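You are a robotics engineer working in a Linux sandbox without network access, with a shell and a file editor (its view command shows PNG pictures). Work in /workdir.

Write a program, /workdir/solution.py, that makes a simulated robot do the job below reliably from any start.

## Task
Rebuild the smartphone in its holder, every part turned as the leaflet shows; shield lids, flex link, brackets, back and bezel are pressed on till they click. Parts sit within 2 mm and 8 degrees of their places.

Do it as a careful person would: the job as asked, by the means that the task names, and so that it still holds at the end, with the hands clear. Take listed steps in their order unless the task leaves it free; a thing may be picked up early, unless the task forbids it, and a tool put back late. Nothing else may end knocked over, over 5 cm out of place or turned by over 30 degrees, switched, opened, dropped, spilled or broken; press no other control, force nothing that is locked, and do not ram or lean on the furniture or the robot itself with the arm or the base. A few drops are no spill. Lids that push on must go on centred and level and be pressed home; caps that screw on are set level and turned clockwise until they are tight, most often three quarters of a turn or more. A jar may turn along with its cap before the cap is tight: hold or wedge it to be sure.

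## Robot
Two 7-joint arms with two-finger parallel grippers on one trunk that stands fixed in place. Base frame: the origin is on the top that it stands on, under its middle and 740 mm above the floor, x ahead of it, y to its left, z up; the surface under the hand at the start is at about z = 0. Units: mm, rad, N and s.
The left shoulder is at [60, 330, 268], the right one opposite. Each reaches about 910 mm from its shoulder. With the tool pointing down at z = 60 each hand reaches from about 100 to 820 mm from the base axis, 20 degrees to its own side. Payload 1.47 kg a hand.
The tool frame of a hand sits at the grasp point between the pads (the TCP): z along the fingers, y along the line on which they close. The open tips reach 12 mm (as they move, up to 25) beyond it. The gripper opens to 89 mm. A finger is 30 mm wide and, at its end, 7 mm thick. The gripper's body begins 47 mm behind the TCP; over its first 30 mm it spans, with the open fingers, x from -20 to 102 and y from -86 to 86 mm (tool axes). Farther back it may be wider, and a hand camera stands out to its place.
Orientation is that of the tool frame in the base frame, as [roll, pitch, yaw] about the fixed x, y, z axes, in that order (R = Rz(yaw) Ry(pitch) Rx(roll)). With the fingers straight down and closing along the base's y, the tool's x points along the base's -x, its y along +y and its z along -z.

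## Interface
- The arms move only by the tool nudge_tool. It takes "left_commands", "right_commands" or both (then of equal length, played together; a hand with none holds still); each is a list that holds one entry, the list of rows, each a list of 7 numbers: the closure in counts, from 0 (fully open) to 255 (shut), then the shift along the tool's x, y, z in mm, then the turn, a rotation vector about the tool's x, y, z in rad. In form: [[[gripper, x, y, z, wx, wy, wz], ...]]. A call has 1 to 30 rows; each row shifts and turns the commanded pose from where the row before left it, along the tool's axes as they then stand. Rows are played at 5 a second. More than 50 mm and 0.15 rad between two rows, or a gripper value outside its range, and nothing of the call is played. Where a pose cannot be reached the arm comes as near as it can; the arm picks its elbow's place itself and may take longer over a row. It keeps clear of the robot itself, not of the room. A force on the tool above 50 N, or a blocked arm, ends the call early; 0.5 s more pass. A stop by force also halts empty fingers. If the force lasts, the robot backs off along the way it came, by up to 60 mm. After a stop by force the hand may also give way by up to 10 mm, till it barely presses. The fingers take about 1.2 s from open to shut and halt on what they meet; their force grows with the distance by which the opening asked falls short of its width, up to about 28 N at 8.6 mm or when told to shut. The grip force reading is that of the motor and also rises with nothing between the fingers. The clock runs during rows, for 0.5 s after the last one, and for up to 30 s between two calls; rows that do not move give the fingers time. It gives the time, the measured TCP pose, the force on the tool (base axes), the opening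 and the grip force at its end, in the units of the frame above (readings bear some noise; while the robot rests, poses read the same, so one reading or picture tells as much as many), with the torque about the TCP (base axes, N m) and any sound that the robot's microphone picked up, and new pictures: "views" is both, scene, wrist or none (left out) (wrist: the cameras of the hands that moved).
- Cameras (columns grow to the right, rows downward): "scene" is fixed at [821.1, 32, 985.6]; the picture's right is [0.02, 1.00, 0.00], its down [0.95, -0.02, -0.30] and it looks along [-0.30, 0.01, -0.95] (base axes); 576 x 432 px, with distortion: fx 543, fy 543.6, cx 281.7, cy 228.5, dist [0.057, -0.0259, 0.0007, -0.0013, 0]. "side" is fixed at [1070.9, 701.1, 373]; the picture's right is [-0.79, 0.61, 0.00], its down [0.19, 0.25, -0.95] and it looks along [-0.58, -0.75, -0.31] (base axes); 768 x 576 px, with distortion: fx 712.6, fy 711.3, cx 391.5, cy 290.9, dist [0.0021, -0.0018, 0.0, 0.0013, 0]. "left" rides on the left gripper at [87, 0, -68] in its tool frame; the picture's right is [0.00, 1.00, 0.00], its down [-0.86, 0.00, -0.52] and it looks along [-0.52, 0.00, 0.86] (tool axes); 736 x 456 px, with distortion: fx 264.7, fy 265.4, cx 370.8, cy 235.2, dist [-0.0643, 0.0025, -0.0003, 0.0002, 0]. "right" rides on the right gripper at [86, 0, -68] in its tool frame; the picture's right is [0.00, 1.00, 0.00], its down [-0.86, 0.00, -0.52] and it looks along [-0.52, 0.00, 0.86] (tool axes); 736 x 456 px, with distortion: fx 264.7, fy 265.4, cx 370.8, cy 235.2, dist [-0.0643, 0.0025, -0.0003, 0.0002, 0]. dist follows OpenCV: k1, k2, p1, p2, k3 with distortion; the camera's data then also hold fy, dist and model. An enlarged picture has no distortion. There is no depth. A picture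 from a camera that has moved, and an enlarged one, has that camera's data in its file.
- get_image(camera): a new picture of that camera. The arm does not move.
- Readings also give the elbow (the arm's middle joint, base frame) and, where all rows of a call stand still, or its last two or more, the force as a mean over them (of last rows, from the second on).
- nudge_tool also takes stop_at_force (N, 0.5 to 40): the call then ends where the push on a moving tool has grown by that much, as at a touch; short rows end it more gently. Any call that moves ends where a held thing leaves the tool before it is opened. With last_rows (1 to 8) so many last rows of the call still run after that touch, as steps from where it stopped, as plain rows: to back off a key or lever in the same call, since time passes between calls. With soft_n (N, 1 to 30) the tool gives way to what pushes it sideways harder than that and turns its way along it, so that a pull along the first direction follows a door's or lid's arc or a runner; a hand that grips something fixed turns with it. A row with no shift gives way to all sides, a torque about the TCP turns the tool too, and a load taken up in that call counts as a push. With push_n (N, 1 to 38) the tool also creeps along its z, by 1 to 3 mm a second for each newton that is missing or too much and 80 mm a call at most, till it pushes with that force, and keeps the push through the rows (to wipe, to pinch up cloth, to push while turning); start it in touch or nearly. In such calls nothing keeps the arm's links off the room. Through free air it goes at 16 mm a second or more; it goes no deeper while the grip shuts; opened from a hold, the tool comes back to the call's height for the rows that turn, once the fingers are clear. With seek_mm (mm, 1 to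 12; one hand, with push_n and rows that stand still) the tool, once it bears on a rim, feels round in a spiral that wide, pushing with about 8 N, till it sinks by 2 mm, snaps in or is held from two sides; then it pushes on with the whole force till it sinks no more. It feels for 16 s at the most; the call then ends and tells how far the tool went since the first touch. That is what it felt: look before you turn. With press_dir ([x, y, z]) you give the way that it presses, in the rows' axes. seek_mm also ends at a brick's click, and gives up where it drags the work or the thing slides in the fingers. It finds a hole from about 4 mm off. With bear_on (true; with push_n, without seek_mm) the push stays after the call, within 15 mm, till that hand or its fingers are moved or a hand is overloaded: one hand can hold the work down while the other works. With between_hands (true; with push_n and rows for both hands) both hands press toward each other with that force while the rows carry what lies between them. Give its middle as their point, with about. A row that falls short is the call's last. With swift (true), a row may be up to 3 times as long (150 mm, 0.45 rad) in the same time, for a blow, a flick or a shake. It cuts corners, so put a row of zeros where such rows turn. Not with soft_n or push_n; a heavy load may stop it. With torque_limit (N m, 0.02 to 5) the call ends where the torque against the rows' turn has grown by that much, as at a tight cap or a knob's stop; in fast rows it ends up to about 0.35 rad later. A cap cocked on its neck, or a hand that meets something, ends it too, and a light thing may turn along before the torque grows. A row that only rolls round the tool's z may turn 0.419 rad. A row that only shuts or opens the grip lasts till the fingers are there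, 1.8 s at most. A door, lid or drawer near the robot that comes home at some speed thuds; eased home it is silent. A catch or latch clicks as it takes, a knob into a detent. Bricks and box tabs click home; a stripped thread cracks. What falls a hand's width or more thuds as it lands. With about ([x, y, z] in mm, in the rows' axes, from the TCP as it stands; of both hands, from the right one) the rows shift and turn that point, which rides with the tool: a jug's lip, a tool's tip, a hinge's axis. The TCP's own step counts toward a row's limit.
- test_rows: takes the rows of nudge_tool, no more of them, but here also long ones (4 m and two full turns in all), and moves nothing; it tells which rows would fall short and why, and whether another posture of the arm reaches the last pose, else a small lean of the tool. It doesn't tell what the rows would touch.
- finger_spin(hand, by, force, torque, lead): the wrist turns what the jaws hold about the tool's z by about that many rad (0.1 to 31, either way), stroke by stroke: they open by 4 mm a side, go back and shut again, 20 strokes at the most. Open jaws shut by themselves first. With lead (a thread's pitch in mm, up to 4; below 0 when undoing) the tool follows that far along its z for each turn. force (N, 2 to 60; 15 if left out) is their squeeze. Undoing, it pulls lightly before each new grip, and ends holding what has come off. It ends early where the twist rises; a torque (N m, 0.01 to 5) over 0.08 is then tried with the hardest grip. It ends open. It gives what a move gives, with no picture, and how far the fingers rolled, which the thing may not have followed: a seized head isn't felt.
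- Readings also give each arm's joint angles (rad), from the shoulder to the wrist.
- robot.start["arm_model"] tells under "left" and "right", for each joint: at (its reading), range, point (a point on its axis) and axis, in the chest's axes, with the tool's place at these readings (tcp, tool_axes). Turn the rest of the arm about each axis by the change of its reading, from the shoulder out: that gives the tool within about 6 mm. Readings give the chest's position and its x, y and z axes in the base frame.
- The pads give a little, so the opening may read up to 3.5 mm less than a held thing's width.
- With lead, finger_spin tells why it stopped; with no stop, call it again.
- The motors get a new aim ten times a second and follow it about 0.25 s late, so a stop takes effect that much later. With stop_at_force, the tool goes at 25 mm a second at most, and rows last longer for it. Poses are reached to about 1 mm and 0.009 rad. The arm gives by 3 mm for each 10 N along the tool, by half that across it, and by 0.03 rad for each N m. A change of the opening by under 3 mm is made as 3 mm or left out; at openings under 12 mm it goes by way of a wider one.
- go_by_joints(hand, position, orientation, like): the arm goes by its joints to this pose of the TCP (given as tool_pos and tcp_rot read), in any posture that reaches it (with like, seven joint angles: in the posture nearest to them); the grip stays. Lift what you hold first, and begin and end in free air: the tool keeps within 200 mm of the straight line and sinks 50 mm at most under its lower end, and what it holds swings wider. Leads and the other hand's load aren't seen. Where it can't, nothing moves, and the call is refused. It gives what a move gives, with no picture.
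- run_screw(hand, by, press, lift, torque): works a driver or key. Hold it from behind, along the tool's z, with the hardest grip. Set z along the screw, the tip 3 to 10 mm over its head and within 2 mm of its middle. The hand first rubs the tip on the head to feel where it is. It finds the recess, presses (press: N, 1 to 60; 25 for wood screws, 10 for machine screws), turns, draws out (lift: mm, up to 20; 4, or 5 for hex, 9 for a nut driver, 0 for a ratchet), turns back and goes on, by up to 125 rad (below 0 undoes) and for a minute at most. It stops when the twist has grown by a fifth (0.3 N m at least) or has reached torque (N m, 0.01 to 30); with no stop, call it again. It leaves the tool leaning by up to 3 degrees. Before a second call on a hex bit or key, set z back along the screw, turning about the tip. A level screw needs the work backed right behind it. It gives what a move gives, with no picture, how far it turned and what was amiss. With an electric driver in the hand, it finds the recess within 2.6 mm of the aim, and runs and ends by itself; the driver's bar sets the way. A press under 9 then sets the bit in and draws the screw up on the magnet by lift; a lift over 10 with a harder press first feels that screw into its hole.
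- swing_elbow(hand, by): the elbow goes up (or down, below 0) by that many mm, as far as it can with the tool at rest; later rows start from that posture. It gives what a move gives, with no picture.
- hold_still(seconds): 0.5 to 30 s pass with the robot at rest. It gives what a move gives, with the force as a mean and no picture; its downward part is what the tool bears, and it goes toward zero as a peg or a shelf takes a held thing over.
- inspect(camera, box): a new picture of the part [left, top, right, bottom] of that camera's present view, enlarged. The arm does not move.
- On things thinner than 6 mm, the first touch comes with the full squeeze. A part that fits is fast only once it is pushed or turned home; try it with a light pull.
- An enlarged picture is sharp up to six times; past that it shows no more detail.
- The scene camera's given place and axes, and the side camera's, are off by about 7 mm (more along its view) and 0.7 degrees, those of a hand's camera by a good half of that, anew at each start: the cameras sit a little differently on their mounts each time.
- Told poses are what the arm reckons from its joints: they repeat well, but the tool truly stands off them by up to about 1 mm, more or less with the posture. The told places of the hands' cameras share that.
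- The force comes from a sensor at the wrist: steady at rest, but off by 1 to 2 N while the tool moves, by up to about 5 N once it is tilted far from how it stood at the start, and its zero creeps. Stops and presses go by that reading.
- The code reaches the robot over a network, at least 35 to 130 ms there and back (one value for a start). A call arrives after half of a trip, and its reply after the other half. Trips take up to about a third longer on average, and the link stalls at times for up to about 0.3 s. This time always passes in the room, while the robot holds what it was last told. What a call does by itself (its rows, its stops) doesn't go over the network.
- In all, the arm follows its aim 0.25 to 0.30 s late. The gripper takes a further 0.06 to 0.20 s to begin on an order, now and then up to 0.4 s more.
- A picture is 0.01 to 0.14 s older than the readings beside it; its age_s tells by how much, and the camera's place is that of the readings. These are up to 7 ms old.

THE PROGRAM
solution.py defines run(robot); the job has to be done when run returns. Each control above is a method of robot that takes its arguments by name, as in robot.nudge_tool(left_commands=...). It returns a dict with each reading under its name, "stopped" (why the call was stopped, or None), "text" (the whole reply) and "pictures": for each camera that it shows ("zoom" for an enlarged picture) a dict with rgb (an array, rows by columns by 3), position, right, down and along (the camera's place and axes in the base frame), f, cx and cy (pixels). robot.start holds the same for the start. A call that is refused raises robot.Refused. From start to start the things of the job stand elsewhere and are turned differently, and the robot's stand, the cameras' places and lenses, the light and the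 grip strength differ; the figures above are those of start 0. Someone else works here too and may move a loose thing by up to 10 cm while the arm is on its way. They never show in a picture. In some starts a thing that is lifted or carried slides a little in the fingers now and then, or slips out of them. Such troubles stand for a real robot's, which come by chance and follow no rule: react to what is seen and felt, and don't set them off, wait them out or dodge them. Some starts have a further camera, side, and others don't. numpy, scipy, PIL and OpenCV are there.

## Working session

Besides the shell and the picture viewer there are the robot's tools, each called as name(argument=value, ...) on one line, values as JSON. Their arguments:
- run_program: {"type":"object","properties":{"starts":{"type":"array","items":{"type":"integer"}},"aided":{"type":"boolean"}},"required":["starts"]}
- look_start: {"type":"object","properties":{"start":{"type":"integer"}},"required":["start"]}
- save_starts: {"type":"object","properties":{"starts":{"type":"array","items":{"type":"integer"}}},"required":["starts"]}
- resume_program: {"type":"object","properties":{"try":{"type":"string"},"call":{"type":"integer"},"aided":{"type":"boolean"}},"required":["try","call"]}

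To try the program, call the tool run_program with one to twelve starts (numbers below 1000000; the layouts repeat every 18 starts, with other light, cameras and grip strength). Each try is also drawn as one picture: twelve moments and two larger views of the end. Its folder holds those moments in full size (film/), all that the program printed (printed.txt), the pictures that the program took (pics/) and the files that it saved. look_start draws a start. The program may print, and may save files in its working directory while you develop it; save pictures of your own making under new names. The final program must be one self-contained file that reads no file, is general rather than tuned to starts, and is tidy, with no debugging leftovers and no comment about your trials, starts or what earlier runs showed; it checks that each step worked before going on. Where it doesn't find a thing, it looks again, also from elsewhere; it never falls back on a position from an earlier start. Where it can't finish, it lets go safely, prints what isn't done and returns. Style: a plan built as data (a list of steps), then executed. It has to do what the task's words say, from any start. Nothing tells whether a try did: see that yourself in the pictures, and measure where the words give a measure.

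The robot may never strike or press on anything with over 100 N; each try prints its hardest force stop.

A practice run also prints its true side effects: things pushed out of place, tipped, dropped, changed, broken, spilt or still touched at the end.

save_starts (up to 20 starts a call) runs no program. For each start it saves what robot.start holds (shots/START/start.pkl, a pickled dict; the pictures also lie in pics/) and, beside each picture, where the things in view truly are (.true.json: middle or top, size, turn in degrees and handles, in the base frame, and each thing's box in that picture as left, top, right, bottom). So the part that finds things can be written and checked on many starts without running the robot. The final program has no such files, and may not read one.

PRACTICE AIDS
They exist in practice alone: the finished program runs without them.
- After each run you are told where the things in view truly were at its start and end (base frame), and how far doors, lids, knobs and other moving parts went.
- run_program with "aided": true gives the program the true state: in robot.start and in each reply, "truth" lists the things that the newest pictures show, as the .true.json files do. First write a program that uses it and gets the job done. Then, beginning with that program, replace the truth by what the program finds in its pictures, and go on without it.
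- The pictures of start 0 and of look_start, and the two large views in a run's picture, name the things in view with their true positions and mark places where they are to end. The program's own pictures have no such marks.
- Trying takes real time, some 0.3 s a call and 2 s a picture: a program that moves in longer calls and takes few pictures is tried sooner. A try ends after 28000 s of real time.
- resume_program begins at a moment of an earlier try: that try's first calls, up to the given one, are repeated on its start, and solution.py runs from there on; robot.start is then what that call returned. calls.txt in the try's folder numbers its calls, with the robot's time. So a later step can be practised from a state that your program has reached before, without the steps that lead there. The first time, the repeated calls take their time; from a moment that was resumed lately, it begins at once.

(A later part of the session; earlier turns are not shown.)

```bash
cd /workdir && cat src/e_sight.py src/g_bench.py
```

```text
# ---------------------------------------------------------------- finding things in pictures

def edge_field(image, floor):
    """The direction of the edges at each pixel, as the doubled angle's cosine and sine; faint ones count for less."""
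    gx, gy = (cv2.Sobel(image, cv2.CV_32F, *d, scale=1 / 8) for d in ((1, 0), (0, 1)))
    tensor = cv2.GaussianBlur(np.dstack([np.sum(gy * gy - gx * gx, 2), -np.sum(2 * gx * gy, 2)]), (0, 0), 0.6)
    return tensor / (np.linalg.norm(tensor, axis=2, keepdims=True) + floor)


def doubled(direction):
    angle = 2 * np.arctan2(direction[..., 1], direction[..., 0])
    return np.stack([np.cos(angle), np.sin(angle)], -1)


def shifted(chart, shifts):
    """Copies of a map, each read from further along by one of the shifts."""
    margin = np.abs(shifts).max()
    windows = np.lib.stride_tricks.sliding_window_view(np.pad(chart, margin), chart.shape)
    return windows[tuple((margin + shifts).T[::-1])]


class Plan:
    """A piece of a view, redrawn as seen from above on the level of its middle."""

    def __init__(self, view, middle, half, pitch):
        self.view, self.middle, self.pitch = view, np.array(middle, float), pitch
        self.count = (np.broadcast_to(half, 2) / pitch).astype(int)
        x, y = np.meshgrid(*((np.arange(-2 * n, 2 * n + 2) - 0.5) * pitch / 2 for n in self.count))
        pixels = view.project(self.middle + np.dstack([x, y, 0 * x]))
        image = cv2.resize(np.sqrt(view.sample(pixels) + 10), None, fx=0.5, fy=0.5, interpolation=cv2.INTER_AREA)
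        self.image = cv2.GaussianBlur(image, (0, 0), 0.6)
        self.seen = view.inside(pixels[::2, ::2]) & ~view.hidden(pixels[::2, ::2])
        self.field = edge_field(self.image, 0.06) * self.seen[..., None]

    def place(self, cell):
        return self.middle + np.array([*(cell - self.count) * self.pitch, 0])

    @property
    def slope(self):
        """How far a thing seems to move over the plan for each mm that it rises."""
        sight = self.middle - self.view.pose.p
        return sight[:2] / -sight[2]

    def match(self, shape, pose):
        """How well the edges of the shape, as it lies in the plan's middle, suit each place of the plan."""
        eye = self.view.pose.p
        index, points, _ = shape.contour(pose, eye)
        ends = [pose(points + t * shape.along[index]) for t in (0, 0.1)]
        a, b = (eye + (e - eye) * (self.middle[2] - eye[2]) / (e[:, 2:] - eye[2]) for e in ends)
        cells = np.round((a - self.middle)[:, :2] / self.pitch).astype(int)
        half = np.abs(cells).max(0)
        kernel = np.zeros((2 * half[1] + 1, 2 * half[0] + 1, 2), np.float32)
        np.add.at(kernel, tuple((cells + half).T[::-1]), doubled(b - a) / len(a))
        padded = cv2.copyMakeBorder(self.field, half[1], half[1], half[0], half[0], cv2.BORDER_CONSTANT)
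        return cv2.matchTemplate(padded, kernel, cv2.TM_CCORR)

    def search(self, shape, poses, keep=2, others=()):
        """The best matches among the poses, each shifted anywhere in the plan, as (score, pose).

        With plans of the same place from other views, the poses also slide along this view's line of sight.
        """
        rises, found = spread(28, 2 * self.pitch) if others else np.zeros(1), []
        shifts = [np.round(np.outer(rises, plan.slope - self.slope) / self.pitch).astype(int) for plan in others]
        for pose in poses:
            pose = pose.moved((self.middle - pose(shape.middle)) * (1, 1, 0))
            stack = sum((shifted(plan.match(shape, pose), shift) for plan, shift in zip(others, shifts)),
                        self.match(shape, pose)[None])
            for _ in range(keep):
                level, row, column = np.unravel_index(stack.argmax(), stack.shape)
                shift = self.place(np.array([column, row])) - self.middle + rises[level] * np.r_[-self.slope, 1]
                found.append((stack[level, row, column] / (1 + len(others)), pose.moved(shift)))
                stack[tuple(slice(max(0, i - n), i + n + 1) for i, n in ((level, 1), (row, 4), (column, 4)))] = -1
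        return sorted(found, key=lambda item: -item[0])

    def shows(self, colour):
        return np.sum(likeness(colour, self.image[self.seen] ** 2 - 10) > 0.5) > 10

    def beside(self, blocks, margin):
        """A map (0 or 1) of what is seen other than the blocks and a margin round them."""
        chart, eye = self.seen.astype(np.uint8), self.view.pose.p
        for corners in map(Block.corners, blocks):
            shadow = eye + (corners - eye) * (self.middle[2] - eye[2]) / (corners[:, 2:] - eye[2])
            outline = cv2.convexHull(np.round((shadow - self.middle)[:, :2] / self.pitch + self.count).astype(np.int32))
            cv2.fillConvexPoly(chart, outline, 0)
            cv2.polylines(chart, [outline], True, 0, int(2 * margin / self.pitch))
        return chart

    def spots(self, known):
        """Places beside the known blocks where edges of several directions lie close together, as round a small thing."""
        field = edge_field(self.image, 0.4) * self.beside(known, 2.5)[..., None]
        mass = cv2.GaussianBlur(np.linalg.norm(field, axis=2), (0, 0), 6.5)
        mass -= np.linalg.norm(cv2.GaussianBlur(field, (0, 0), 6.5), axis=2)
        peaks = (mass > 0.1) & (mass == cv2.dilate(mass, np.ones((9, 9))))
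        return [self.place(cell[::-1]) for cell in np.argwhere(peaks)]

    @cached_property
    def matted(self):
        """A map of what has the mat's colour."""
        return likeness("white", self.image.reshape(-1, 3) ** 2 - 10).reshape(self.seen.shape) > 0.4

    def bare(self, step):
        """Places on the bare mat, each with its distance from the nearest edge of anything."""
        plain = self.matted & self.seen & (np.linalg.norm(edge_field(self.image, 0.4), axis=2) < 0.15)
        room = cv2.distanceTransform(np.pad(plain, 1).astype(np.uint8), cv2.DIST_L2, 5)[1:-1, 1:-1] * self.pitch
        cells = step * np.argwhere(room[::step, ::step] > 18)
        return [(self.place(cell[::-1]), room[tuple(cell)]) for cell in cells]

    def mat(self, own):
        """A map (0 or 1) of the mat round the block own, a little enlarged."""
        chart = (self.matted & (self.beside([own], 1) == self.seen)).astype(np.uint8)
        return cv2.dilate(cv2.morphologyEx(chart, cv2.MORPH_OPEN, np.ones((9, 9))), np.ones((7, 7)))

    def clutter(self, own):
        """A map (0 or 1) of the things with sharp edges, other than the block own; shadows are too soft to count."""
        fine, coarse = (cv2.GaussianBlur(self.image.mean(2), (0, 0), mm / self.pitch) for mm in (0.4, 1))
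        edges = cv2.morphologyEx((np.abs(fine - coarse) > 0.16) * self.beside([own], 3), cv2.MORPH_OPEN, np.ones((2, 2)))
        return cv2.morphologyEx(edges, cv2.MORPH_CLOSE, np.ones((int(7 / self.pitch) + 1,) * 2))

    def sample(self, chart, points):
        cells = np.round((points - self.middle)[:, :2] / self.pitch + self.count).astype(int)
        return chart[tuple(np.clip(cells, 0, 2 * self.count).T[::-1])]


@dataclass(eq=False)
class Sighting:
    """Where a part seems to lie, and how well (0 to 1) the pictures bear that out."""
    part: Part
    pose: Pose
    score: float
    marks: float = np.nan

    @property
    def middle(self):
        return self.pose(self.part.shape.middle)

    @property
    def span(self):
        """The heights of its lowest and its highest point."""
        return np.sort(self.pose(self.part.solid)[:, 2])[[0, -1]]

    def covers(self, place, margin=2.0):
        bounds = self.part.shape.bounds(self.pose)
        return np.all(np.abs(bounds.pose.inv((*place[:2], self.middle[2]))) < np.maximum(bounds.half + margin, 1))

    def rivals(self, other):
        return apart(self.middle, other.middle) < 7 or self.covers(other.middle) or other.covers(self.middle)


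def sort_out(sightings):
    """The best sighting of each part, with no two of them in one place."""
    chosen = {}
    for sighting in sorted(sightings, key=lambda s: -s.score):
        if sighting.part not in chosen and not any(map(sighting.rivals, chosen.values())):
            chosen[sighting.part] = sighting
    return chosen


LEVEL, OVERTURNED = (0, 0), (np.pi, np.pi)
ASKEW = (0.01, 1.0), (1.0, 2.2), (2.2, 3.13), OVERTURNED


def attitudes(part, step, band):
    """The turns in which a part may lie, tipped about one of its edges by an angle within the band."""
    level = band[0] == band[1]
    for axis in (X,) if level else {1: (X, Y, -X, -Y), 2: (X, Y), 4: (X,)}[part.turns]:
        length = part.shape.size[:2] @ np.abs(axis[1::-1])
        for lean in np.linspace(0, np.pi, 1 + 8 * int(np.ceil(length / 50))):
            if band[0] <= lean <= band[1] and length * np.sin(lean) < 45:
                for yaw in spread(2 * np.pi / (part.turns if level else 1), step):
                    yield turn(yaw * Z) @ turn(lean * axis)


def recognise(views, part, middle, half, band=LEVEL, blocks=(), tries=2, floor=-np.inf):
    """The best sightings of a part whose middle lies within half of the given one."""
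    shape, level = part.shape, band[0] == band[1]
    breadth = np.sqrt(shape.size[0] * shape.size[1]) / 36 if views[1:] else shape.radius / 28
    pitch = float(np.clip(breadth, 0.4, 2)) * (1 if level else 1.3)
    plans = [Plan(view, middle + shape.size[2] / 2 * Z, np.add(half, shape.radius), pitch) for view in views]
    colours = [piece.colour for piece in shape.pieces[:3 if band is LEVEL else 1] if any(HUES.get(piece.colour, ()))]
    if not all(any(plan.shows(colour) for plan in plans) for colour in colours):
        return []
    poses = [Pose(middle - R @ shape.middle, R) for R in attitudes(part, min(2.6 * pitch / shape.radius, 0.2), band)]
    matches = [(score, pose) for score, pose in plans[0].search(shape, poses, 1 + len(views), plans[1:])
               if pose(part.solid)[:, 2].min() > floor - 3 * pitch]
    matches = [(score * colour_score(views, shape, pose), pose) for score, pose in matches[:(15 if level else 25) * tries]]
    starts, found = [], []
    for score, pose in sorted(matches, key=lambda item: -item[0]):
        if score > 0.12 and len(starts) < tries and all(
                np.linalg.norm(pose.p - q.p) + shape.radius * np.linalg.norm(pose.R - q.R) > 6 * pitch for q in starts):
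            starts.append(pose)
    for pose in starts:
        lean, reaches = (0.005, (6, 3, 2, 1.5)) if level else (0.2, (9, 6, 4, 3, 2, 1.5))
        pose, _ = fit(views, shape, pose, (3, 3, 3, lean, lean, 0.2), reaches, blocks)
        score, marks = edges_shown(views, shape, pose, blocks)
        shown = max(view.sees(pose(shape.point), blocks, 0).mean() for view in views)
        score *= min(1, shown / 0.55) * colour_score(views, shape, pose, blocks) ** 0.7
        found.append(Sighting(part, pose, score, marks))
    return sorted(found, key=lambda sighting: -sighting.score)


def search_near(view, shape, pose, within, pitch=0.4):
    """The pose, shifted sideways by up to within to where the view shows the shape best."""
    level = pose(shape.middle) + shape.size[2] / 2 * Z
    return Plan(view, level, shape.radius + within, pitch).search(shape, [pose], 1)[0]


def find_sheet(view):
    """The leaflet, which leans back between the robot and the mat."""
    shifts = np.array([(x, y, 0) for x in range(220, 400, 6) for y in range(-360, 361, 6)])
    found = []
    for yaw in np.arange(-0.3, 0.31, 0.025):
        pose = flat(0, 0, 0, yaw) @ SHEET_LEAN
        a, b = (view.project(pose(SHEET.point + t * SHEET.along) + shifts[:, None]) for t in (0, 1))
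        field = cv2.remap(view.field, a.astype(np.float32), None, cv2.INTER_LINEAR)
        scores = np.sum(field * doubled(b - a), 2).mean(1)
        found.append((scores.max(), pose.moved(shifts[scores.argmax()])))
    return fit([view], SHEET, max(found, key=lambda item: item[0])[1], (10, 10, 3, 0.01, 0.01, 0.05))


def find_frame_near(view, guess, riders=()):
    """The frame's pose as one view has it, whose camera may be a centimetre off its told place."""
    found = [Plan(view, guess.p + dz * Z, 130, 1.0).search(HOLDER, [guess.moved(dz * Z)], 1)[0]
             for dz in range(-12, 13, 3)]
    tries = sorted(found, key=lambda item: -item[0])[:3]
    return max((fit([view], FRAME, pose, (5, 5, 5, 0.02, 0.02, 0.05), (8, 5, 3, 2, 1.5), riders=riders)
                for _, pose in tries), key=lambda item: item[1])


def solve_camera(arm, frame, edges):
    """Set where the hand's camera truly sits from views of the frame's edges; gives the frame's pose."""
    def misses(x):
        for e in edges:
            e.view.correct(arm.camera @ Pose(x[6:9], turn(x[9:12])), 1 + x[12])
        return np.concatenate([e.misses(frame.moved(x[:3] + own, x[3:6]))
                               for e, own in zip(edges, x[13:].reshape(-1, 3))])

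    x = np.zeros(13 + 3 * len(edges))
    for scale in (5, 2, 0.5, 0.3):
        x = solve(misses, x, np.concatenate([e.weight * e.trust for e in edges]),
                  lambda y: np.r_[y[6:9] / 10, y[12] / 0.003, y[13:] / 0.1], scale)
    arm.camera, arm.zoom = arm.camera @ Pose(x[6:9], turn(x[9:12])), 1 + x[12]
    return frame.moved(x[:3], x[3:6])


# ---------------------------------------------------------------- the bench: arms, leaflet and holder

STATIONS = (110, -110, 330, -330, 550, -550)
OTHER_STATIONS = (10, 220, -220, 440, -440)
NEAR, FAR, STRIP = 270, 730, 110


class Bench:
    """Knows where the holder stands and what is in it. One arm works at a time, and the other is parked."""

    def __init__(self, robot):
        self.arms = [Arm(robot, side) for side in ("left", "right")]
        self.arm, self.parked = self.arms[0], set()
        self.frames, self.seated = {}, []

    @property
    def frame(self):
        """The frame's pose, as the working arm has it."""
        return self.frames[self.arm]

    @property
    def mat(self):
        return self.frame.p[2] - FRAME_HEIGHT

    @property
    def riders(self):
        return [(part.shape, Pose(part.seat)) for part in self.seated]

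    @property
    def other(self):
        return next(arm for arm in self.arms if arm is not self.arm)

    @property
    def tippy(self):
        return [part.shape.bounds(Pose(part.seat)) for part in self.seated if part.tippy]

    def built(self, frame=Pose(), without=None):
        return FRAME.blocks(frame) + [b for part in self.seated if part is not without
                                      for b in part.shape.blocks(frame @ Pose(part.seat))]

    def on_holder(self, place, margin=0):
        return np.all(np.abs(self.frame.inv(place)[:2]) < FRAME.size[:2] / 2 + margin)

    def behind_leaflet(self, place):
        across, _, out = self.arm.leaflet.pose.inv(place)
        return abs(across) < self.arm.leaflet.half[0] + 30 and out < self.arm.leaflet.half[2] + 2

    def mistaken(self, sighting):
        """Whether what was seen is in truth the leaflet or a part in its seat."""
        place = self.frame.inv(sighting.middle)
        return self.behind_leaflet(sighting.middle) or any(
            np.linalg.norm(place - part.seat - part.shape.middle) < 3
            or not part.shape.boxes[0].placed(Pose(part.seat)).distance(place) for part in self.seated)

    def use(self, arm):
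        for other in self.arms:
            if other is not arm:
                self.park(other)
        self.parked.discard(arm)
        self.arm = arm
        return arm

    def easiest(self, options):
        """The cost, arm and choice of the best of the options, each a cost, the tool poses it needs and a choice."""
        winner = np.inf, None, None
        for cost, tools, choice in sorted(options, key=lambda option: option[0]):
            for arm in self.arms:
                total = cost + 0.2 * (arm is not self.arm)
                for tool in tools:
                    strain = arm.strain(tool) if total < winner[0] else 0
                    total += strain if strain < HOPELESS else np.inf
                if total < winner[0]:
                    winner = total, arm, choice
        return winner

    def arm_for(self, y):
        """The working arm if that line of the table suits it, else the other."""
        return self.use(self.arm if y * self.arm.sign > -60 else self.other)

    def park(self, arm):
        if arm not in self.parked:
            arm.travel(upright(360, 480 * arm.sign, 360, np.pi + 0.4 * arm.sign))
            self.parked.add(arm)

    def overview(self, y, reach):
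        """A picture of the strip of table across y, from high above."""
        arm = self.arm
        arm.set_opening(FULL_WIDTH)
        arm.face(np.array([(NEAR + FAR) / 2, y, 0]), np.pi + arm.sign * np.pi / 2 * np.array(SIGNS), 300, 0, -0.33)
        return arm.look([(x, y + s * reach, 0) for x in (NEAR, FAR) for s in SIGNS], 0)

    def find_leaflet(self):
        """Learn where the leaflet stands, which the arms have to keep clear of."""
        arm = self.arm
        for x, y, z in ((330, 130, 450), (380, 220, 480), (380, 150, 400)):
            arm.travel(upright(x, y, z, np.pi, 0.25))
            view = arm.look([(250, side, height) for side in (-400, 600) for height in (0, 300)])
            sheet, score = find_sheet(view)
            log('leaflet', fmt(sheet), round(score, 2)); keep('leaf', view, P=sheet)  # DEV
            if score > 0.5:
                for each in self.arms:
                    each.leaflet = block(sheet, (-210, -155, -8), (210, 148.5, 0))
                return
        raise Setback("the leaflet was not found")

    def find_holder(self):
        arm = self.use(self.arm)
        for y in arm.sign * np.array([80, -120, 280, 0]):
            plan = Plan(self.overview(y, 200), ((NEAR + FAR) / 2, y, FRAME_HEIGHT + 4), (280, 240), 1.6)
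            guess = plan.search(HOLDER, [flat(*plan.middle, yaw) for yaw in spread(2 * np.pi, 0.04)], 1)[0][1]
            arm.face(guess.p, arm.outward(guess.p) + np.array([0, -1, 1]), 230, 0.1)
            view = arm.look_at(FRAME, guess, 25)
            frame, score = max((find_frame_near(view, guess.moved(0, yaw * Z), self.riders) for yaw in (0, np.pi)),
                               key=lambda item: item[1])
            log('holder', fmt(guess), fmt(frame), round(score, 2)); keep('holder', view, F=frame)  # DEV
            if score > 0.65:
                self.frames = self.frames or dict.fromkeys(self.arms, flat(*guess.p, frame.yaw))
                return self.note_frame(frame)
        raise Setback("the holder was not found")

    def note_frame(self, seen):
        """The holder is loose: follow its slide over the mat."""
        slide = flat(*seen.p[:2], 0, seen.yaw) @ flat(*self.frame.p[:2], 0, self.frame.yaw).inv
        self.frames = {arm: slide @ frame for arm, frame in self.frames.items()}

    def sight_frame(self, view, blocks=()):
        """The frame's exact pose in a close view, or None where the holder has gone."""
        def fitted(start):
            return fit([view], FRAME, start, (1, 1, 0.06, 0.001, 0.001, 0.003), (9, 5, 2.5, 1.5), blocks, self.riders)

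        frame, score = fitted(self.frame)
        if score < 0.7:
            starts = (self.frame @ flat(x, y, 0) for x in (-1.5, 0, 1.5) for y in (-1.5, 0, 1.5))
            frame, score = max(map(fitted, starts), key=lambda item: item[1])
        if apart(frame.p, self.frame.p) > 0.8:
            frame, score = fitted(Pose((*frame.p[:2], self.frame.p[2]), frame.R))
        log('   frame', frame.p - self.frame.p, round(np.degrees(wrap(frame.yaw - self.frame.yaw)), 2), round(score, 2))  # DEV
        if score < 0.5:
            keep('noframe', view, F=frame)  # DEV
            return None
        self.note_frame(frame)
        return frame

    def tied(self, view, blocks=()):
        """The view in the frame's axes, or None where the holder has gone."""
        frame = self.sight_frame(view, blocks)
        return frame and view.relative_to(frame)

    def examine(self, part=None):
        """Views of a part's seat, or of the whole frame, from aslant and from straight above (frame axes)."""
        arm = self.use(self.arm)
        shape, seat = (part or BACK).shape, Pose((part or BACK).seat)
        arm.set_opening(FULL_WIDTH)
        for _ in range(2):
            place, views = self.frame @ seat, []
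            yaws = heading(arm.aim) + np.array([0, 1, -1, 2]) * np.pi / 2 if part else place.yaw + np.array([0, np.pi])
            for slant in (0.55, 0):
                arm.face(place(shape.middle), yaws, 140 + shape.radius / 3, slant)
                views.append(self.tied(arm.look_at(shape, place, 35 - shape.radius / 4), shape.blocks(place) if part else ()))
                if views[-1]: keep('after' if part else 'review', views[-1], part=(part or BACK).name, P=seat)  # DEV
            if all(views):
                return views
            self.find_holder()
        raise Setback("the holder keeps moving")

    def sight_seat(self, views, part):
        """How far a part is from its seat, as the views have it; infinite where it does not show there."""
        blocks, found = self.built(without=part), []
        for shift in (0 * Z, *(2 * sign * axis + Z for axis in (X, Y) for sign in SIGNS)):
            seen, score = fit(views, part.shape, Pose(part.seat + shift), (1, 1, 1, 0.1, 0.1, 0.1), (9, 5, 3, 2, 1.5), blocks)
            found.append((score * colour_score(views, part.shape, seen, blocks) ** 0.7 - 0.08 * shift.any(), seen))
        score, seen = max(found, key=lambda item: item[0])
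        log('  seat', part.name, fmt(Pose(part.seat).inv @ seen), round(part.offset(seen), 2), round(score, 2))  # DEV
        return part.offset(seen) if score > 0.35 else np.inf

    def displaced(self):
        """The parts that lie loose and uncovered in the frame and have left their seats."""
        views = self.examine()
        loose = [part for part in self.seated if not part.clicks and views[-1].sees(
            part.corners() + part.seat + part.shape.size[2] * Z, self.built(without=part)).mean() > 0.6]
        return [part for part in loose if self.sight_seat(views, part) > 1.15]

    def calibrate(self, side):
        """Learn where a hand's camera sits by looking at the frame from all round, and where its tips end."""
        arm = self.use(next(arm for arm in self.arms if arm.side == side))
        stations = [(-2.4, 0.3, 0.55, 170), (-1.9, 0, 0.7, 135), (-1.3, -0.35, -0.1, 150), (-0.6, 0, 0.25, 230),
                    (0.1, 0, 0.7, 130), (0.7, 0.3, 0.55, 190), (1.3, -0.35, -0.1, 150), (2.2, 0, 0.7, 135)]
        arm.set_opening(FULL_WIDTH)
        edges = []
        for wrist, pitch, slant, distance in stations:
            tools = (arm.viewpoint(self.frame.p, arm.outward(self.frame.p) + wrist, distance, s, pitch)
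                     for s in (slant, slant - 0.3, slant + 0.3))
            tool = next((tool for tool in tools if arm.strain(tool) < 2.5), None)
            if tool:
                arm.travel(tool)
                view = arm.look_at(FRAME, self.frame)
                seen, score = find_frame_near(view, self.frame)
                log('  cal view', seen.p - self.frame.p, round(score, 2))  # DEV
                if score > 0.7 and apart(seen.p, self.frame.p) < 18:
                    edges.append(find_edges(view, FRAME, seen, 1.5))
        if len(edges) < 5:
            self.find_holder()
            raise Setback(f"the {side} camera saw too little of the frame")
        self.frames[arm] = solve_camera(arm, self.frame, edges)
        log('cal', fmt(self.frame), arm.camera.p, arm.zoom, len(edges))  # DEV

    def gauge_tips(self):
        """Touch the frame, to learn where the finger tips are in the camera's pictures."""
        arm = self.arm
        arm.set_opening(0)
        arm.travel(min((self.frame @ upright(14, -14, tip_length(0) + 4, k * np.pi / 2) for k in (1, 3)), key=arm.strain))
        touched = arm.feel(7, stride=1)
        frame = self.sight_frame(arm.look_at(FRAME, self.frame))
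        tips = arm.pose((0, 0, tip_length(0)))
        arm.set_opening(10)
        arm.rise(20)
        if not (touched and frame):
            self.find_holder()
            raise Setback("the finger tips missed the frame")
        arm.tip_error = frame.inv(tips)[2]
        log('tip error', arm.tip_error)  # DEV
```

```bash
cd /workdir && cat mkres.py x_resume.py x_base.py x_flip.py x_drop.py x_cfg.py; cat ep.sh l.sh lg.sh; python mkres.py 041_start61 368.5 "wide camera"
```

```text
# mkres.py RUN TIME TO [extra files]: builds solution.py to resume at the attempt that began at TIME; prints the call number
import sys,pickle,os
run,t,to=sys.argv[1],float(sys.argv[2]),sys.argv[3]
S=min(pickle.load(open(f'runs/{run}/snaps.pkl','rb')),key=lambda s:abs(s['t']-t))
n=max(int(l.split()[0]) for l in open(f'runs/{run}/calls.txt') if l[0].isdigit() and float(l.split()[1])<=S['t']+.06 and 'inspect' not in l)
open('tmp/x_state.py','w').write(f'\nS={S!r}\nTO={to!r}\n')
os.system('sh b.sh tmp/x_state.py x_resume.py '+' '.join(sys.argv[4:])); print(S['part'],S['t'],'call',n)

MODEL={'left': {'at': [0.64438, -0.42377, -0.2995, 2.29511, -0.12776, 1.25559, -2.73144], 'range': [[-3.05433, 3.05433], [-2.02458, 2.05949], [-3.05433, 3.05433], [-0.05236, 3.15905], [-3.05433, 3.05433], [-1.65806, 3.10669], [-3.05433, 3.05433]], 'point': [[60.0, 330.0, 0.0], [60.0, 330.0, 0.0], [-36.3, 402.4, 267.1], [9.5, 387.3, 287.7], [334.0, 257.1, 254.8], [334.0, 257.1, 254.8], [403.7, 226.8, 157.8]], 'axis': [[0.0, 0.0, -1.0], [0.6007, 0.7994, 0.0], [0.3288, -0.247, -0.9115], [0.3591, 0.9254, -0.1213], [-0.8721, 0.379, 0.3097], [0.3985, 0.9172, -0.0001], [-0.0003, 0.0003, 1.0]], 'slides': [False, False, False, False, False, False, False], 'tcp': [403.8, 226.7, 8.0], 'tool_axes': [[-1.0, -0.0003, -0.0003],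 [-0.0003, 1.0, -0.0003], [0.0003, -0.0003, -1.0]]}, 'right': {'at': [1.43658, -0.44, -0.89797, 2.20034, -0.35954, 1.24704, -2.43526], 'range': [[-3.05433, 3.05433], [-2.02458, 2.05949], [-3.05433, 3.05433], [-0.05236, 3.15905], [-3.05433, 3.05433], [-1.65806, 3.10669], [-3.05433, 3.05433]], 'point': [[60.0, -330.0, 0.0], [60.0, -330.0, 0.0], [43.3, -453.7, 265.1], [87.9, -429.8, 279.1], [370.1, -224.7, 238.9], [370.1, -224.7, 238.9], [428.0, -175.4, 141.9]], 'axis': [[0.0, 0.0, 1.0], [-0.991, 0.1339, 0.0], [-0.057, -0.4221, 0.9048], [-0.5228, 0.7847, 0.3331], [0.7211, 0.6155, -0.3181], [-0.6494, 0.7605, -0.0006], [0.0003, -0.0005, -1.0]], 'slides': [False, False, False, False, False, False, False], 'tcp': [428.0, -175.5, -7.9], 'tool_axes': [[-1.0, -0.0005, -0.0003], [-0.0005, 1.0, -0.0005], [0.0003, -0.0005, -1.0]]}}

class Proxy:
    def __init__(s,r):
        s.r=r; s.start=dict(r.start); s.start.setdefault('arm_model',MODEL)
        s.start['pictures']={h:r.get_image(camera=h)['pictures'][h] for h in('left','right')}
    def __getattr__(s,n): return getattr(s.r,n)
_plan=make_plan
def make_plan(bench,stock):
    by={p.name:p for p in PARTS}
    for a,(cam,zoom,tip,fr) in zip(bench.arms,S['arms']):
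        a.camera,a.zoom,a.tip_error=Pose(*cam),zoom,tip; bench.frames[a]=Pose(*fr); a.leaflet=Block(Pose(*S['leaf'][0]),np.array(S['leaf'][1]))
        if a.side==S['arm']: bench.arm=a
    bench.seated=[by[n] for n in S['seated']]
    stock.leads=[Sighting(by[n],Pose(*p),sc) for n,p,sc in S['leads']]; stock.stands={by[n]:Pose(*p) for n,p in S['stands'].items()}; stock.bare=[(np.array(p),r) for p,r in S['bare']]
    plan=_plan(bench,stock); names=[s[0] for s in plan]
    return [s for s in plan[names.index('fit the '+S['part']):names.index('fit the '+TO)+1] if s[0][8:] not in S['seated']]
_run=run
def run(robot): _run(Proxy(robot))


import pickle,time,sys,re
np.set_printoptions(precision=2,suppress=True,linewidth=200)
def fmt(p): return f'{p.p} {np.degrees(rotvec_of(p.R)).round(1)}'
LOG=[]
OUT=[]
def say(*a,**k):
    if not OUT: OUT.append(open('log.txt','w'))
    print(*a,**k,file=OUT[0],flush=True)
BACKS=[]
def log(*a):
    if 'SETBACK' in str(a[0]) or a[0]=='DROP': BACKS.append((SNAPS[-1]['part'][:8] if SNAPS else '')+':'+str(a[1])[-22:])
    say(*[re.sub(r'array\(|np.float64\(','(',str(x)) for x in a])
def keep(tag,v,**k):
    LOG.append(dict(tag=tag,rgb=cv2.imencode('.jpg',np.clip(v.rgb,0,255).astype(np.uint8),[1,92])[1],pose=(v.pose.p,v.pose.R),f=v.f,centre=v.centre,tool=(v.tool.p,v.tool.R),blocks=[(b.pose.p,b.pose.R,b.half) for b in v.blocks],**{n:(x.p,x.R) if isinstance(x,Pose) else x for n,x in k.items()}))
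    if tag not in('zoom',): say(f'[{len(LOG)-1}]',end='')
SEEN=set()
def odd(r):
    for l in r['text'].split('\n'):
        if not re.match(r'(t:|left_|right_|chest|truth|(left|right) joints allow)',l) and 'changed by as much as was asked' not in l:
            k=re.sub(r'[-\d.]+','#',l)
            if k not in SEEN or re.search('heard|leant|left the tool|stopped|short',l): SEEN.add(k); say('      TEXT',r.get('t'),l[:300])
SNAPS=[]
def pp(p): return (p.p.tolist(),p.R.tolist())
def snap(f):
    b,s=f.bench,f.stock; t=max(a.reply.get('t',0) for a in b.arms)
    SNAPS.append(dict(t=t,part=f.part.name,arm=b.arm.side,arms=[(pp(a.camera),float(a.zoom),float(a.tip_error),pp(b.frames[a])) for a in b.arms],leaf=(pp(b.arm.leaflet.pose),b.arm.leaflet.half.tolist()),
      seated=[p.name for p in b.seated],leads=[(l.part.name,pp(l.pose),float(l.score)) for l in s.leads],stands={p.name:pp(q) for p,q in s.stands.items()},bare=[(p.tolist(),float(r)) for p,r in s.bare]))
    return t
real_run=run
def run(robot):
    t0=time.time(); c0=time.process_time()
    try: real_run(robot)
    finally: [pickle.dump(LOG[i:i+400],open(f'log{i//400}.pkl','wb')) for i in range(0,len(LOG),400)]; pickle.dump(SNAPS,open('snaps.pkl','wb')); print('real',round(time.time()-t0),'cpu',round(time.process_time()-c0),len(BACKS),'setbacks',*BACKS[:6],sep=' | ')
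TRUTH=[]; T0=[time.time()]; CAP=[7000]
class Spy:
    def __init__(s,r): s.r=r
    def __getattr__(s,n): return getattr(s.r,n)
    def inspect(s,**k):
        if time.time()-T0[0]>CAP[0]: raise RuntimeError('practice time cap')
        r=s.r.inspect(**k); TRUTH[:]=r.get('truth') or []
        if isinstance(r.get('truth'),dict): TRUTH[:]=r['truth'].get('things',[])
        return r
_keep=keep; LASTT={}
def keep(tag,v,**k):
    _keep(tag,v,**k)
    if tag in('comb','close','after') and 'part' in k:
        t=next((t for t in TRUTH if k['part'] in t['name']),None)
        if t: LOG[-1]['truth']=t
        s=t and f"{t['centre']} tilt {t['tilt']} yaw {t['yaw']}"
        if TRUTH and tag!='after' and LASTT.get(k['part'])!=s: LASTT[k['part']]=s; say(' truth',s)
_run0=run
def run(robot): T0[0]=time.time(); _run0(Spy(robot))

# practice only: turn parts upside down, then let the recovery turn them back
FLIP=[False]
def flipper(part):
    b=part.bodies[0]; m=Pose((0,0,(b.z0+b.z1)/2)); return m@Pose(R=turn(np.pi*Y))@m.inv
_rough=rough_grasps
def rough_grasps(part,depth,pose,bearing):
    if not FLIP[0]: yield from _rough(part,depth,pose,bearing); return
    F=flipper(part)
    for g in _rough(part,depth,pose@F,bearing):
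        g.tool=F@g.tool; yield g
_tumble=Fitter.tumble
def tumble(self,tool):
    h=self.held
    if FLIP[0]: self.held=h@flipper(self.part)
    try: return _tumble(self,tool)
    finally: self.held=h
Fitter.tumble=tumble
def exercise(bench,stock,part):
    f=Fitter(bench,stock,part); f.upsets=3; FLIP[0]=True; wary=0; steps=[0,0]
    while steps[not FLIP[0]]<6:
        try:
            if wary: f.let_go()
            log('==',part.name,snap(f))
            found=stock.seek(part,wary)
            if not found: break
            s,views=found
            if FLIP[0] and s.pose.tilt>2.9: FLIP[0]=False; log('FLIPPED',part.name,steps); stock.stands.pop(part,None)
            if not FLIP[0] and s.pose.tilt<.07: log('RIGHTED',part.name,steps); print('righted',part.name,steps); return
            steps[not FLIP[0]]+=1
            f.advance(s,views); wary=0
        except Setback as e: wary+=1; log('SETBACK',e)
    print('FAILED',part.name,steps); log('FAILED',part.name,steps); FLIP[0]=False
    with suppress(Setback): f.let_go()
_plan=make_plan
def make_plan(bench,stock):
    st=bench.arm.robot.start; rng=np.random.default_rng(int(abs(st['left_tool_pos'][0]*1000+st['right_tool_pos'][1]*77))+SEED)
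    W={BEZEL:9,SILVER_BRACKET:5,BLACK_BRACKET:5,FLEX:5,BATTERY:3,MAIN_BOARD:3,CHARGING_BOARD:2,SMALL_LID:2,LARGE_LID:2,BACK:1.5}
    p=np.array([*W.values()]); ch=[[*W][i] for i in rng.choice(len(W),3,False,p/p.sum())]
    return [s for s in _plan(bench,stock) if not s[0].startswith(('fit','check'))]+[('x',1,exercise,bench,stock,q) for q in ch]
_searches=Stock.searches
Stock.searches=lambda s,p,l:_searches(s,p,l)[:3]
CAP[0]=3600

# practice only: let go of parts on the way, to exercise the recovery
RNG=None; DROPS={}
_carry=Fitter.carry
def carry(self,goal,low):
    global RNG
    arm=self.arm
    if RNG is None: RNG=np.random.default_rng(int(abs(arm.robot.start['left_tool_pos'][0]*1000+arm.robot.start['right_tool_pos'][1]*77+arm.camera.p[0]*1e4))+SEED)
    if self.bench.on_holder(goal.p) and not DROPS.get(self.part) and RNG.random()<RATE:
        DROPS[self.part]=1
        a,b=raised(arm.aim),raised(goal); t=RNG.uniform(.25,1.0); d=unit(b.p-a.p)
        mid=a.moved(t*(b.p-a.p)-40*d,t*rotvec_of(b.R@a.R.T))
        if RNG.random()<TILT:
            for p in RNG.permutation([-1.1,-.9,-.7]):
                m2=raised(mid@Pose(R=turn(-p*Y))); m2=m2.moved(max(0,40-self.part.shape.bounds(m2@self.held).corners()[:,2].min())*Z)
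                if arm.strain(m2)<3: mid=m2; break
        if arm.strain(mid)<5:
            _carry(self,mid,mid); o=arm.opening
            arm.play([mid.moved(k*15*d) for k in (1,2,3)],still=2,openings=(o,min(FULL_WIDTH,arm.width+5)))
            pose=arm.pose@self.held
            self.stock.expect_near(self.part,pose.p)
            log('DROP',self.part.name,round(t,2),self.bench.frame.inv(pose.p))
            raise Setback('dropped for practice')
    _carry(self,goal,low)
Fitter.carry=carry

ATTEMPTS=10
_carry_out=carry_out
def carry_out(step):
    t=_carry_out(step)
    if t and step[0].startswith('fit') and 'main board' not in step[0]:
        log('GAVE UP',step[0],t); print('gave up',step[0],t); return None
    return t
_searches=Stock.searches
Stock.searches=lambda s,p,l:_searches(s,p,l)[:10]
RATE,SEED,TILT=0.45,2,0.35
# ep.sh RUN: one line per part that needed more than one attempt
python - "$@" <<'PY'
import sys,re,glob
for pat in sys.argv[1:]:
  for r in sorted(glob.glob('runs/'+pat)):
    L=open(r+'/log.txt').read().split('\n'); eps=[]
    for n,l in enumerate(L):
        m=re.match(r'(?:\[\d+\])*== (.*) ([\d.]+)$',l)
        if m:
            if not eps or eps[-1][0]!=m[1]: eps.append([m[1],n+1,[]])
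            eps[-1][2].append('|')
        elif eps:
            e=eps[-1][2]
            if 'SETBACK' in l and 'practice' not in l: e.append({'ers met something':'MET','no longer there':'GONE','fingers lost it':'LOST','not at its seat':'NOTSEAT','did not go home':'NOTHOME','out of the fingers':'SLIP','slid in the fingers':'SLID!','cannot get at it':'HOPELESS'}.get(next((k for k in('ers met something','no longer there','fingers lost it','not at its seat','did not go home','out of the fingers','slid in the fingers','cannot get at it') if k in l),''),l.split('SETBACK')[1][:40]))
            elif 'GAVE UP' in l: e.append('GAVEUP')
            elif 'DROP' in l: e.append('drop')
            elif 'SHOVE' in l: e.append('shove')
            elif 'tips True' in l: e.append('tip')
            elif 'seat False' in l: e.append('rough')
            elif '  push ' in l: e.append('push')
            elif 'SLID' in l: e.append('sag')
            elif 'swept' in l: e.append('swept')
            elif 'passed its limit' in l: e.append('F50')
            elif 'leant' in l: e.append('LEANT')
    print(r[5:],len(eps),'parts')
    for nm,n,e in eps:
        if len(e)>1: print('   ',nm,f'@{n}',' '.join(e[1:])[:170])
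PY
# l.sh RUN FROM N
tail -n +$2 runs/$1/log.txt | sed -E 's/   frame \[[^]]*\] [-0-9.]+ [0-9.]+$//; s/ +/ /g; s/stopped \((left|right) hand\): the held thing left the tool.*/LEFT-TOOL/' | grep -v '^\s*\(\[[0-9]*\]\)*\s*$' | grep -v "${X:-zzzz}" | head -$3 | cut -c1-${W:-200}
# lg.sh RUN PATTERN N [skip]: filtered log from the first line matching PATTERN
grep -v "steer " runs/$1/log.txt | sed -E 's/   frame \[[^]]*\] [-0-9.]+ [0-9.]+$//' | grep -v '^\s*\(\[[0-9]*\]\)*\s*$' | awk "/$2/{f=1} f" | sed -E 's/stopped \((left|right) hand\): the held thing left the tool.*/LEFT-TOOL/; s/ +/ /g' | tail -n +${4:-1} | head -$3 | cut -c1-${W:-190}
wide camera 368.5 call 256
```

resume_program(try="041_start61", call=256, aided=true)

```text
start 61: the program ran to its end; ended at 1599 s after 549 calls; force stops 0; side effects: none; picture: runs/044_start61/film.png
truly, at the start (base frame, mm): clamped phone frame middle [485.0, 100.0, 18.0], turned 90.0 degrees; main camera middle [622.0, -48.0, 7.0], turned -103.0 degrees; wide camera middle [360.0, 144.0, 7.0], turned -90.0 degrees; front camera middle [636.0, -119.0, 7.0], turned 37.0 degrees; earpiece middle [619.0, 70.0, 7.0], turned 36.0 degrees; ringer module middle [385.0, 13.0, 7.0], turned -21.0 degrees; headphone jack middle [688.0, 181.0, 3.0], turned 167.0 degrees; vibration unit middle [358.0, 357.0, 7.0], turned 177.0 degrees; antenna module middle [467.0, -4.0, 7.0], turned 104.0 degrees; fingerprint sensor middle [408.0, -133.0, 7.0], turned -37.0 degrees; green main board middle [530.0, -70.0, 15.0], turned 90.0 degrees; blue charging board middle [546.0, 240.0, 16.0], turned 90.0 degrees; smartphone battery middle [565.0, -170.0, 16.0], turned 90.0 degrees; large shield lid middle [610.0,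 -30.0, 15.0], turned 89.0 degrees; small shield lid middle [610.0, -90.0, 15.0], turned 90.0 degrees; main flex link middle [480.0, 310.0, 14.0], turned 90.0 degrees
truly, at the end (base frame, mm): clamped phone frame middle [485.0, 100.0, 18.0], turned 90.0 degrees; main camera middle [622.0, -48.0, 7.0], turned -103.0 degrees; wide camera middle [426.0, 95.0, 31.0], turned -91.0 degrees; front camera middle [426.0, 108.0, 31.0], turned 90.0 degrees; earpiece middle [426.0, 120.0, 31.0], turned 90.0 degrees; ringer module middle [385.0, 13.0, 7.0], turned -21.0 degrees; headphone jack middle [688.0, 181.0, 3.0], turned 167.0 degrees; vibration unit middle [358.0, 357.0, 7.0], turned 177.0 degrees; antenna module middle [467.0, -4.0, 7.0], turned 104.0 degrees; fingerprint sensor middle [408.0, -133.0, 7.0], turned -37.0 degrees; green main board middle [530.0, -70.0, 15.0], turned 90.0 degrees; blue charging board middle [546.0, 240.0, 16.0], turned 90.0 degrees; smartphone battery middle [565.0, -170.0, 16.0], turned 90.0 degrees; large shield lid middle [610.0, -30.0, 15.0], turned 89.0 degrees; small shield lid middle [610.0, -90.0, 15.0], turned 90.0 degrees; main flex link middle [480.0, 310.0, 14.0], turned 90.0 degrees
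The phone is rebuilt.
real | 1693 | cpu | 758 | 9 | setbacks | wide cam:the fingers lost it | wide cam: fingers met something | wide cam: fingers met something | wide cam:the fingers lost it | wide cam:the fingers lost it | wide cam:the fingers lost it
```

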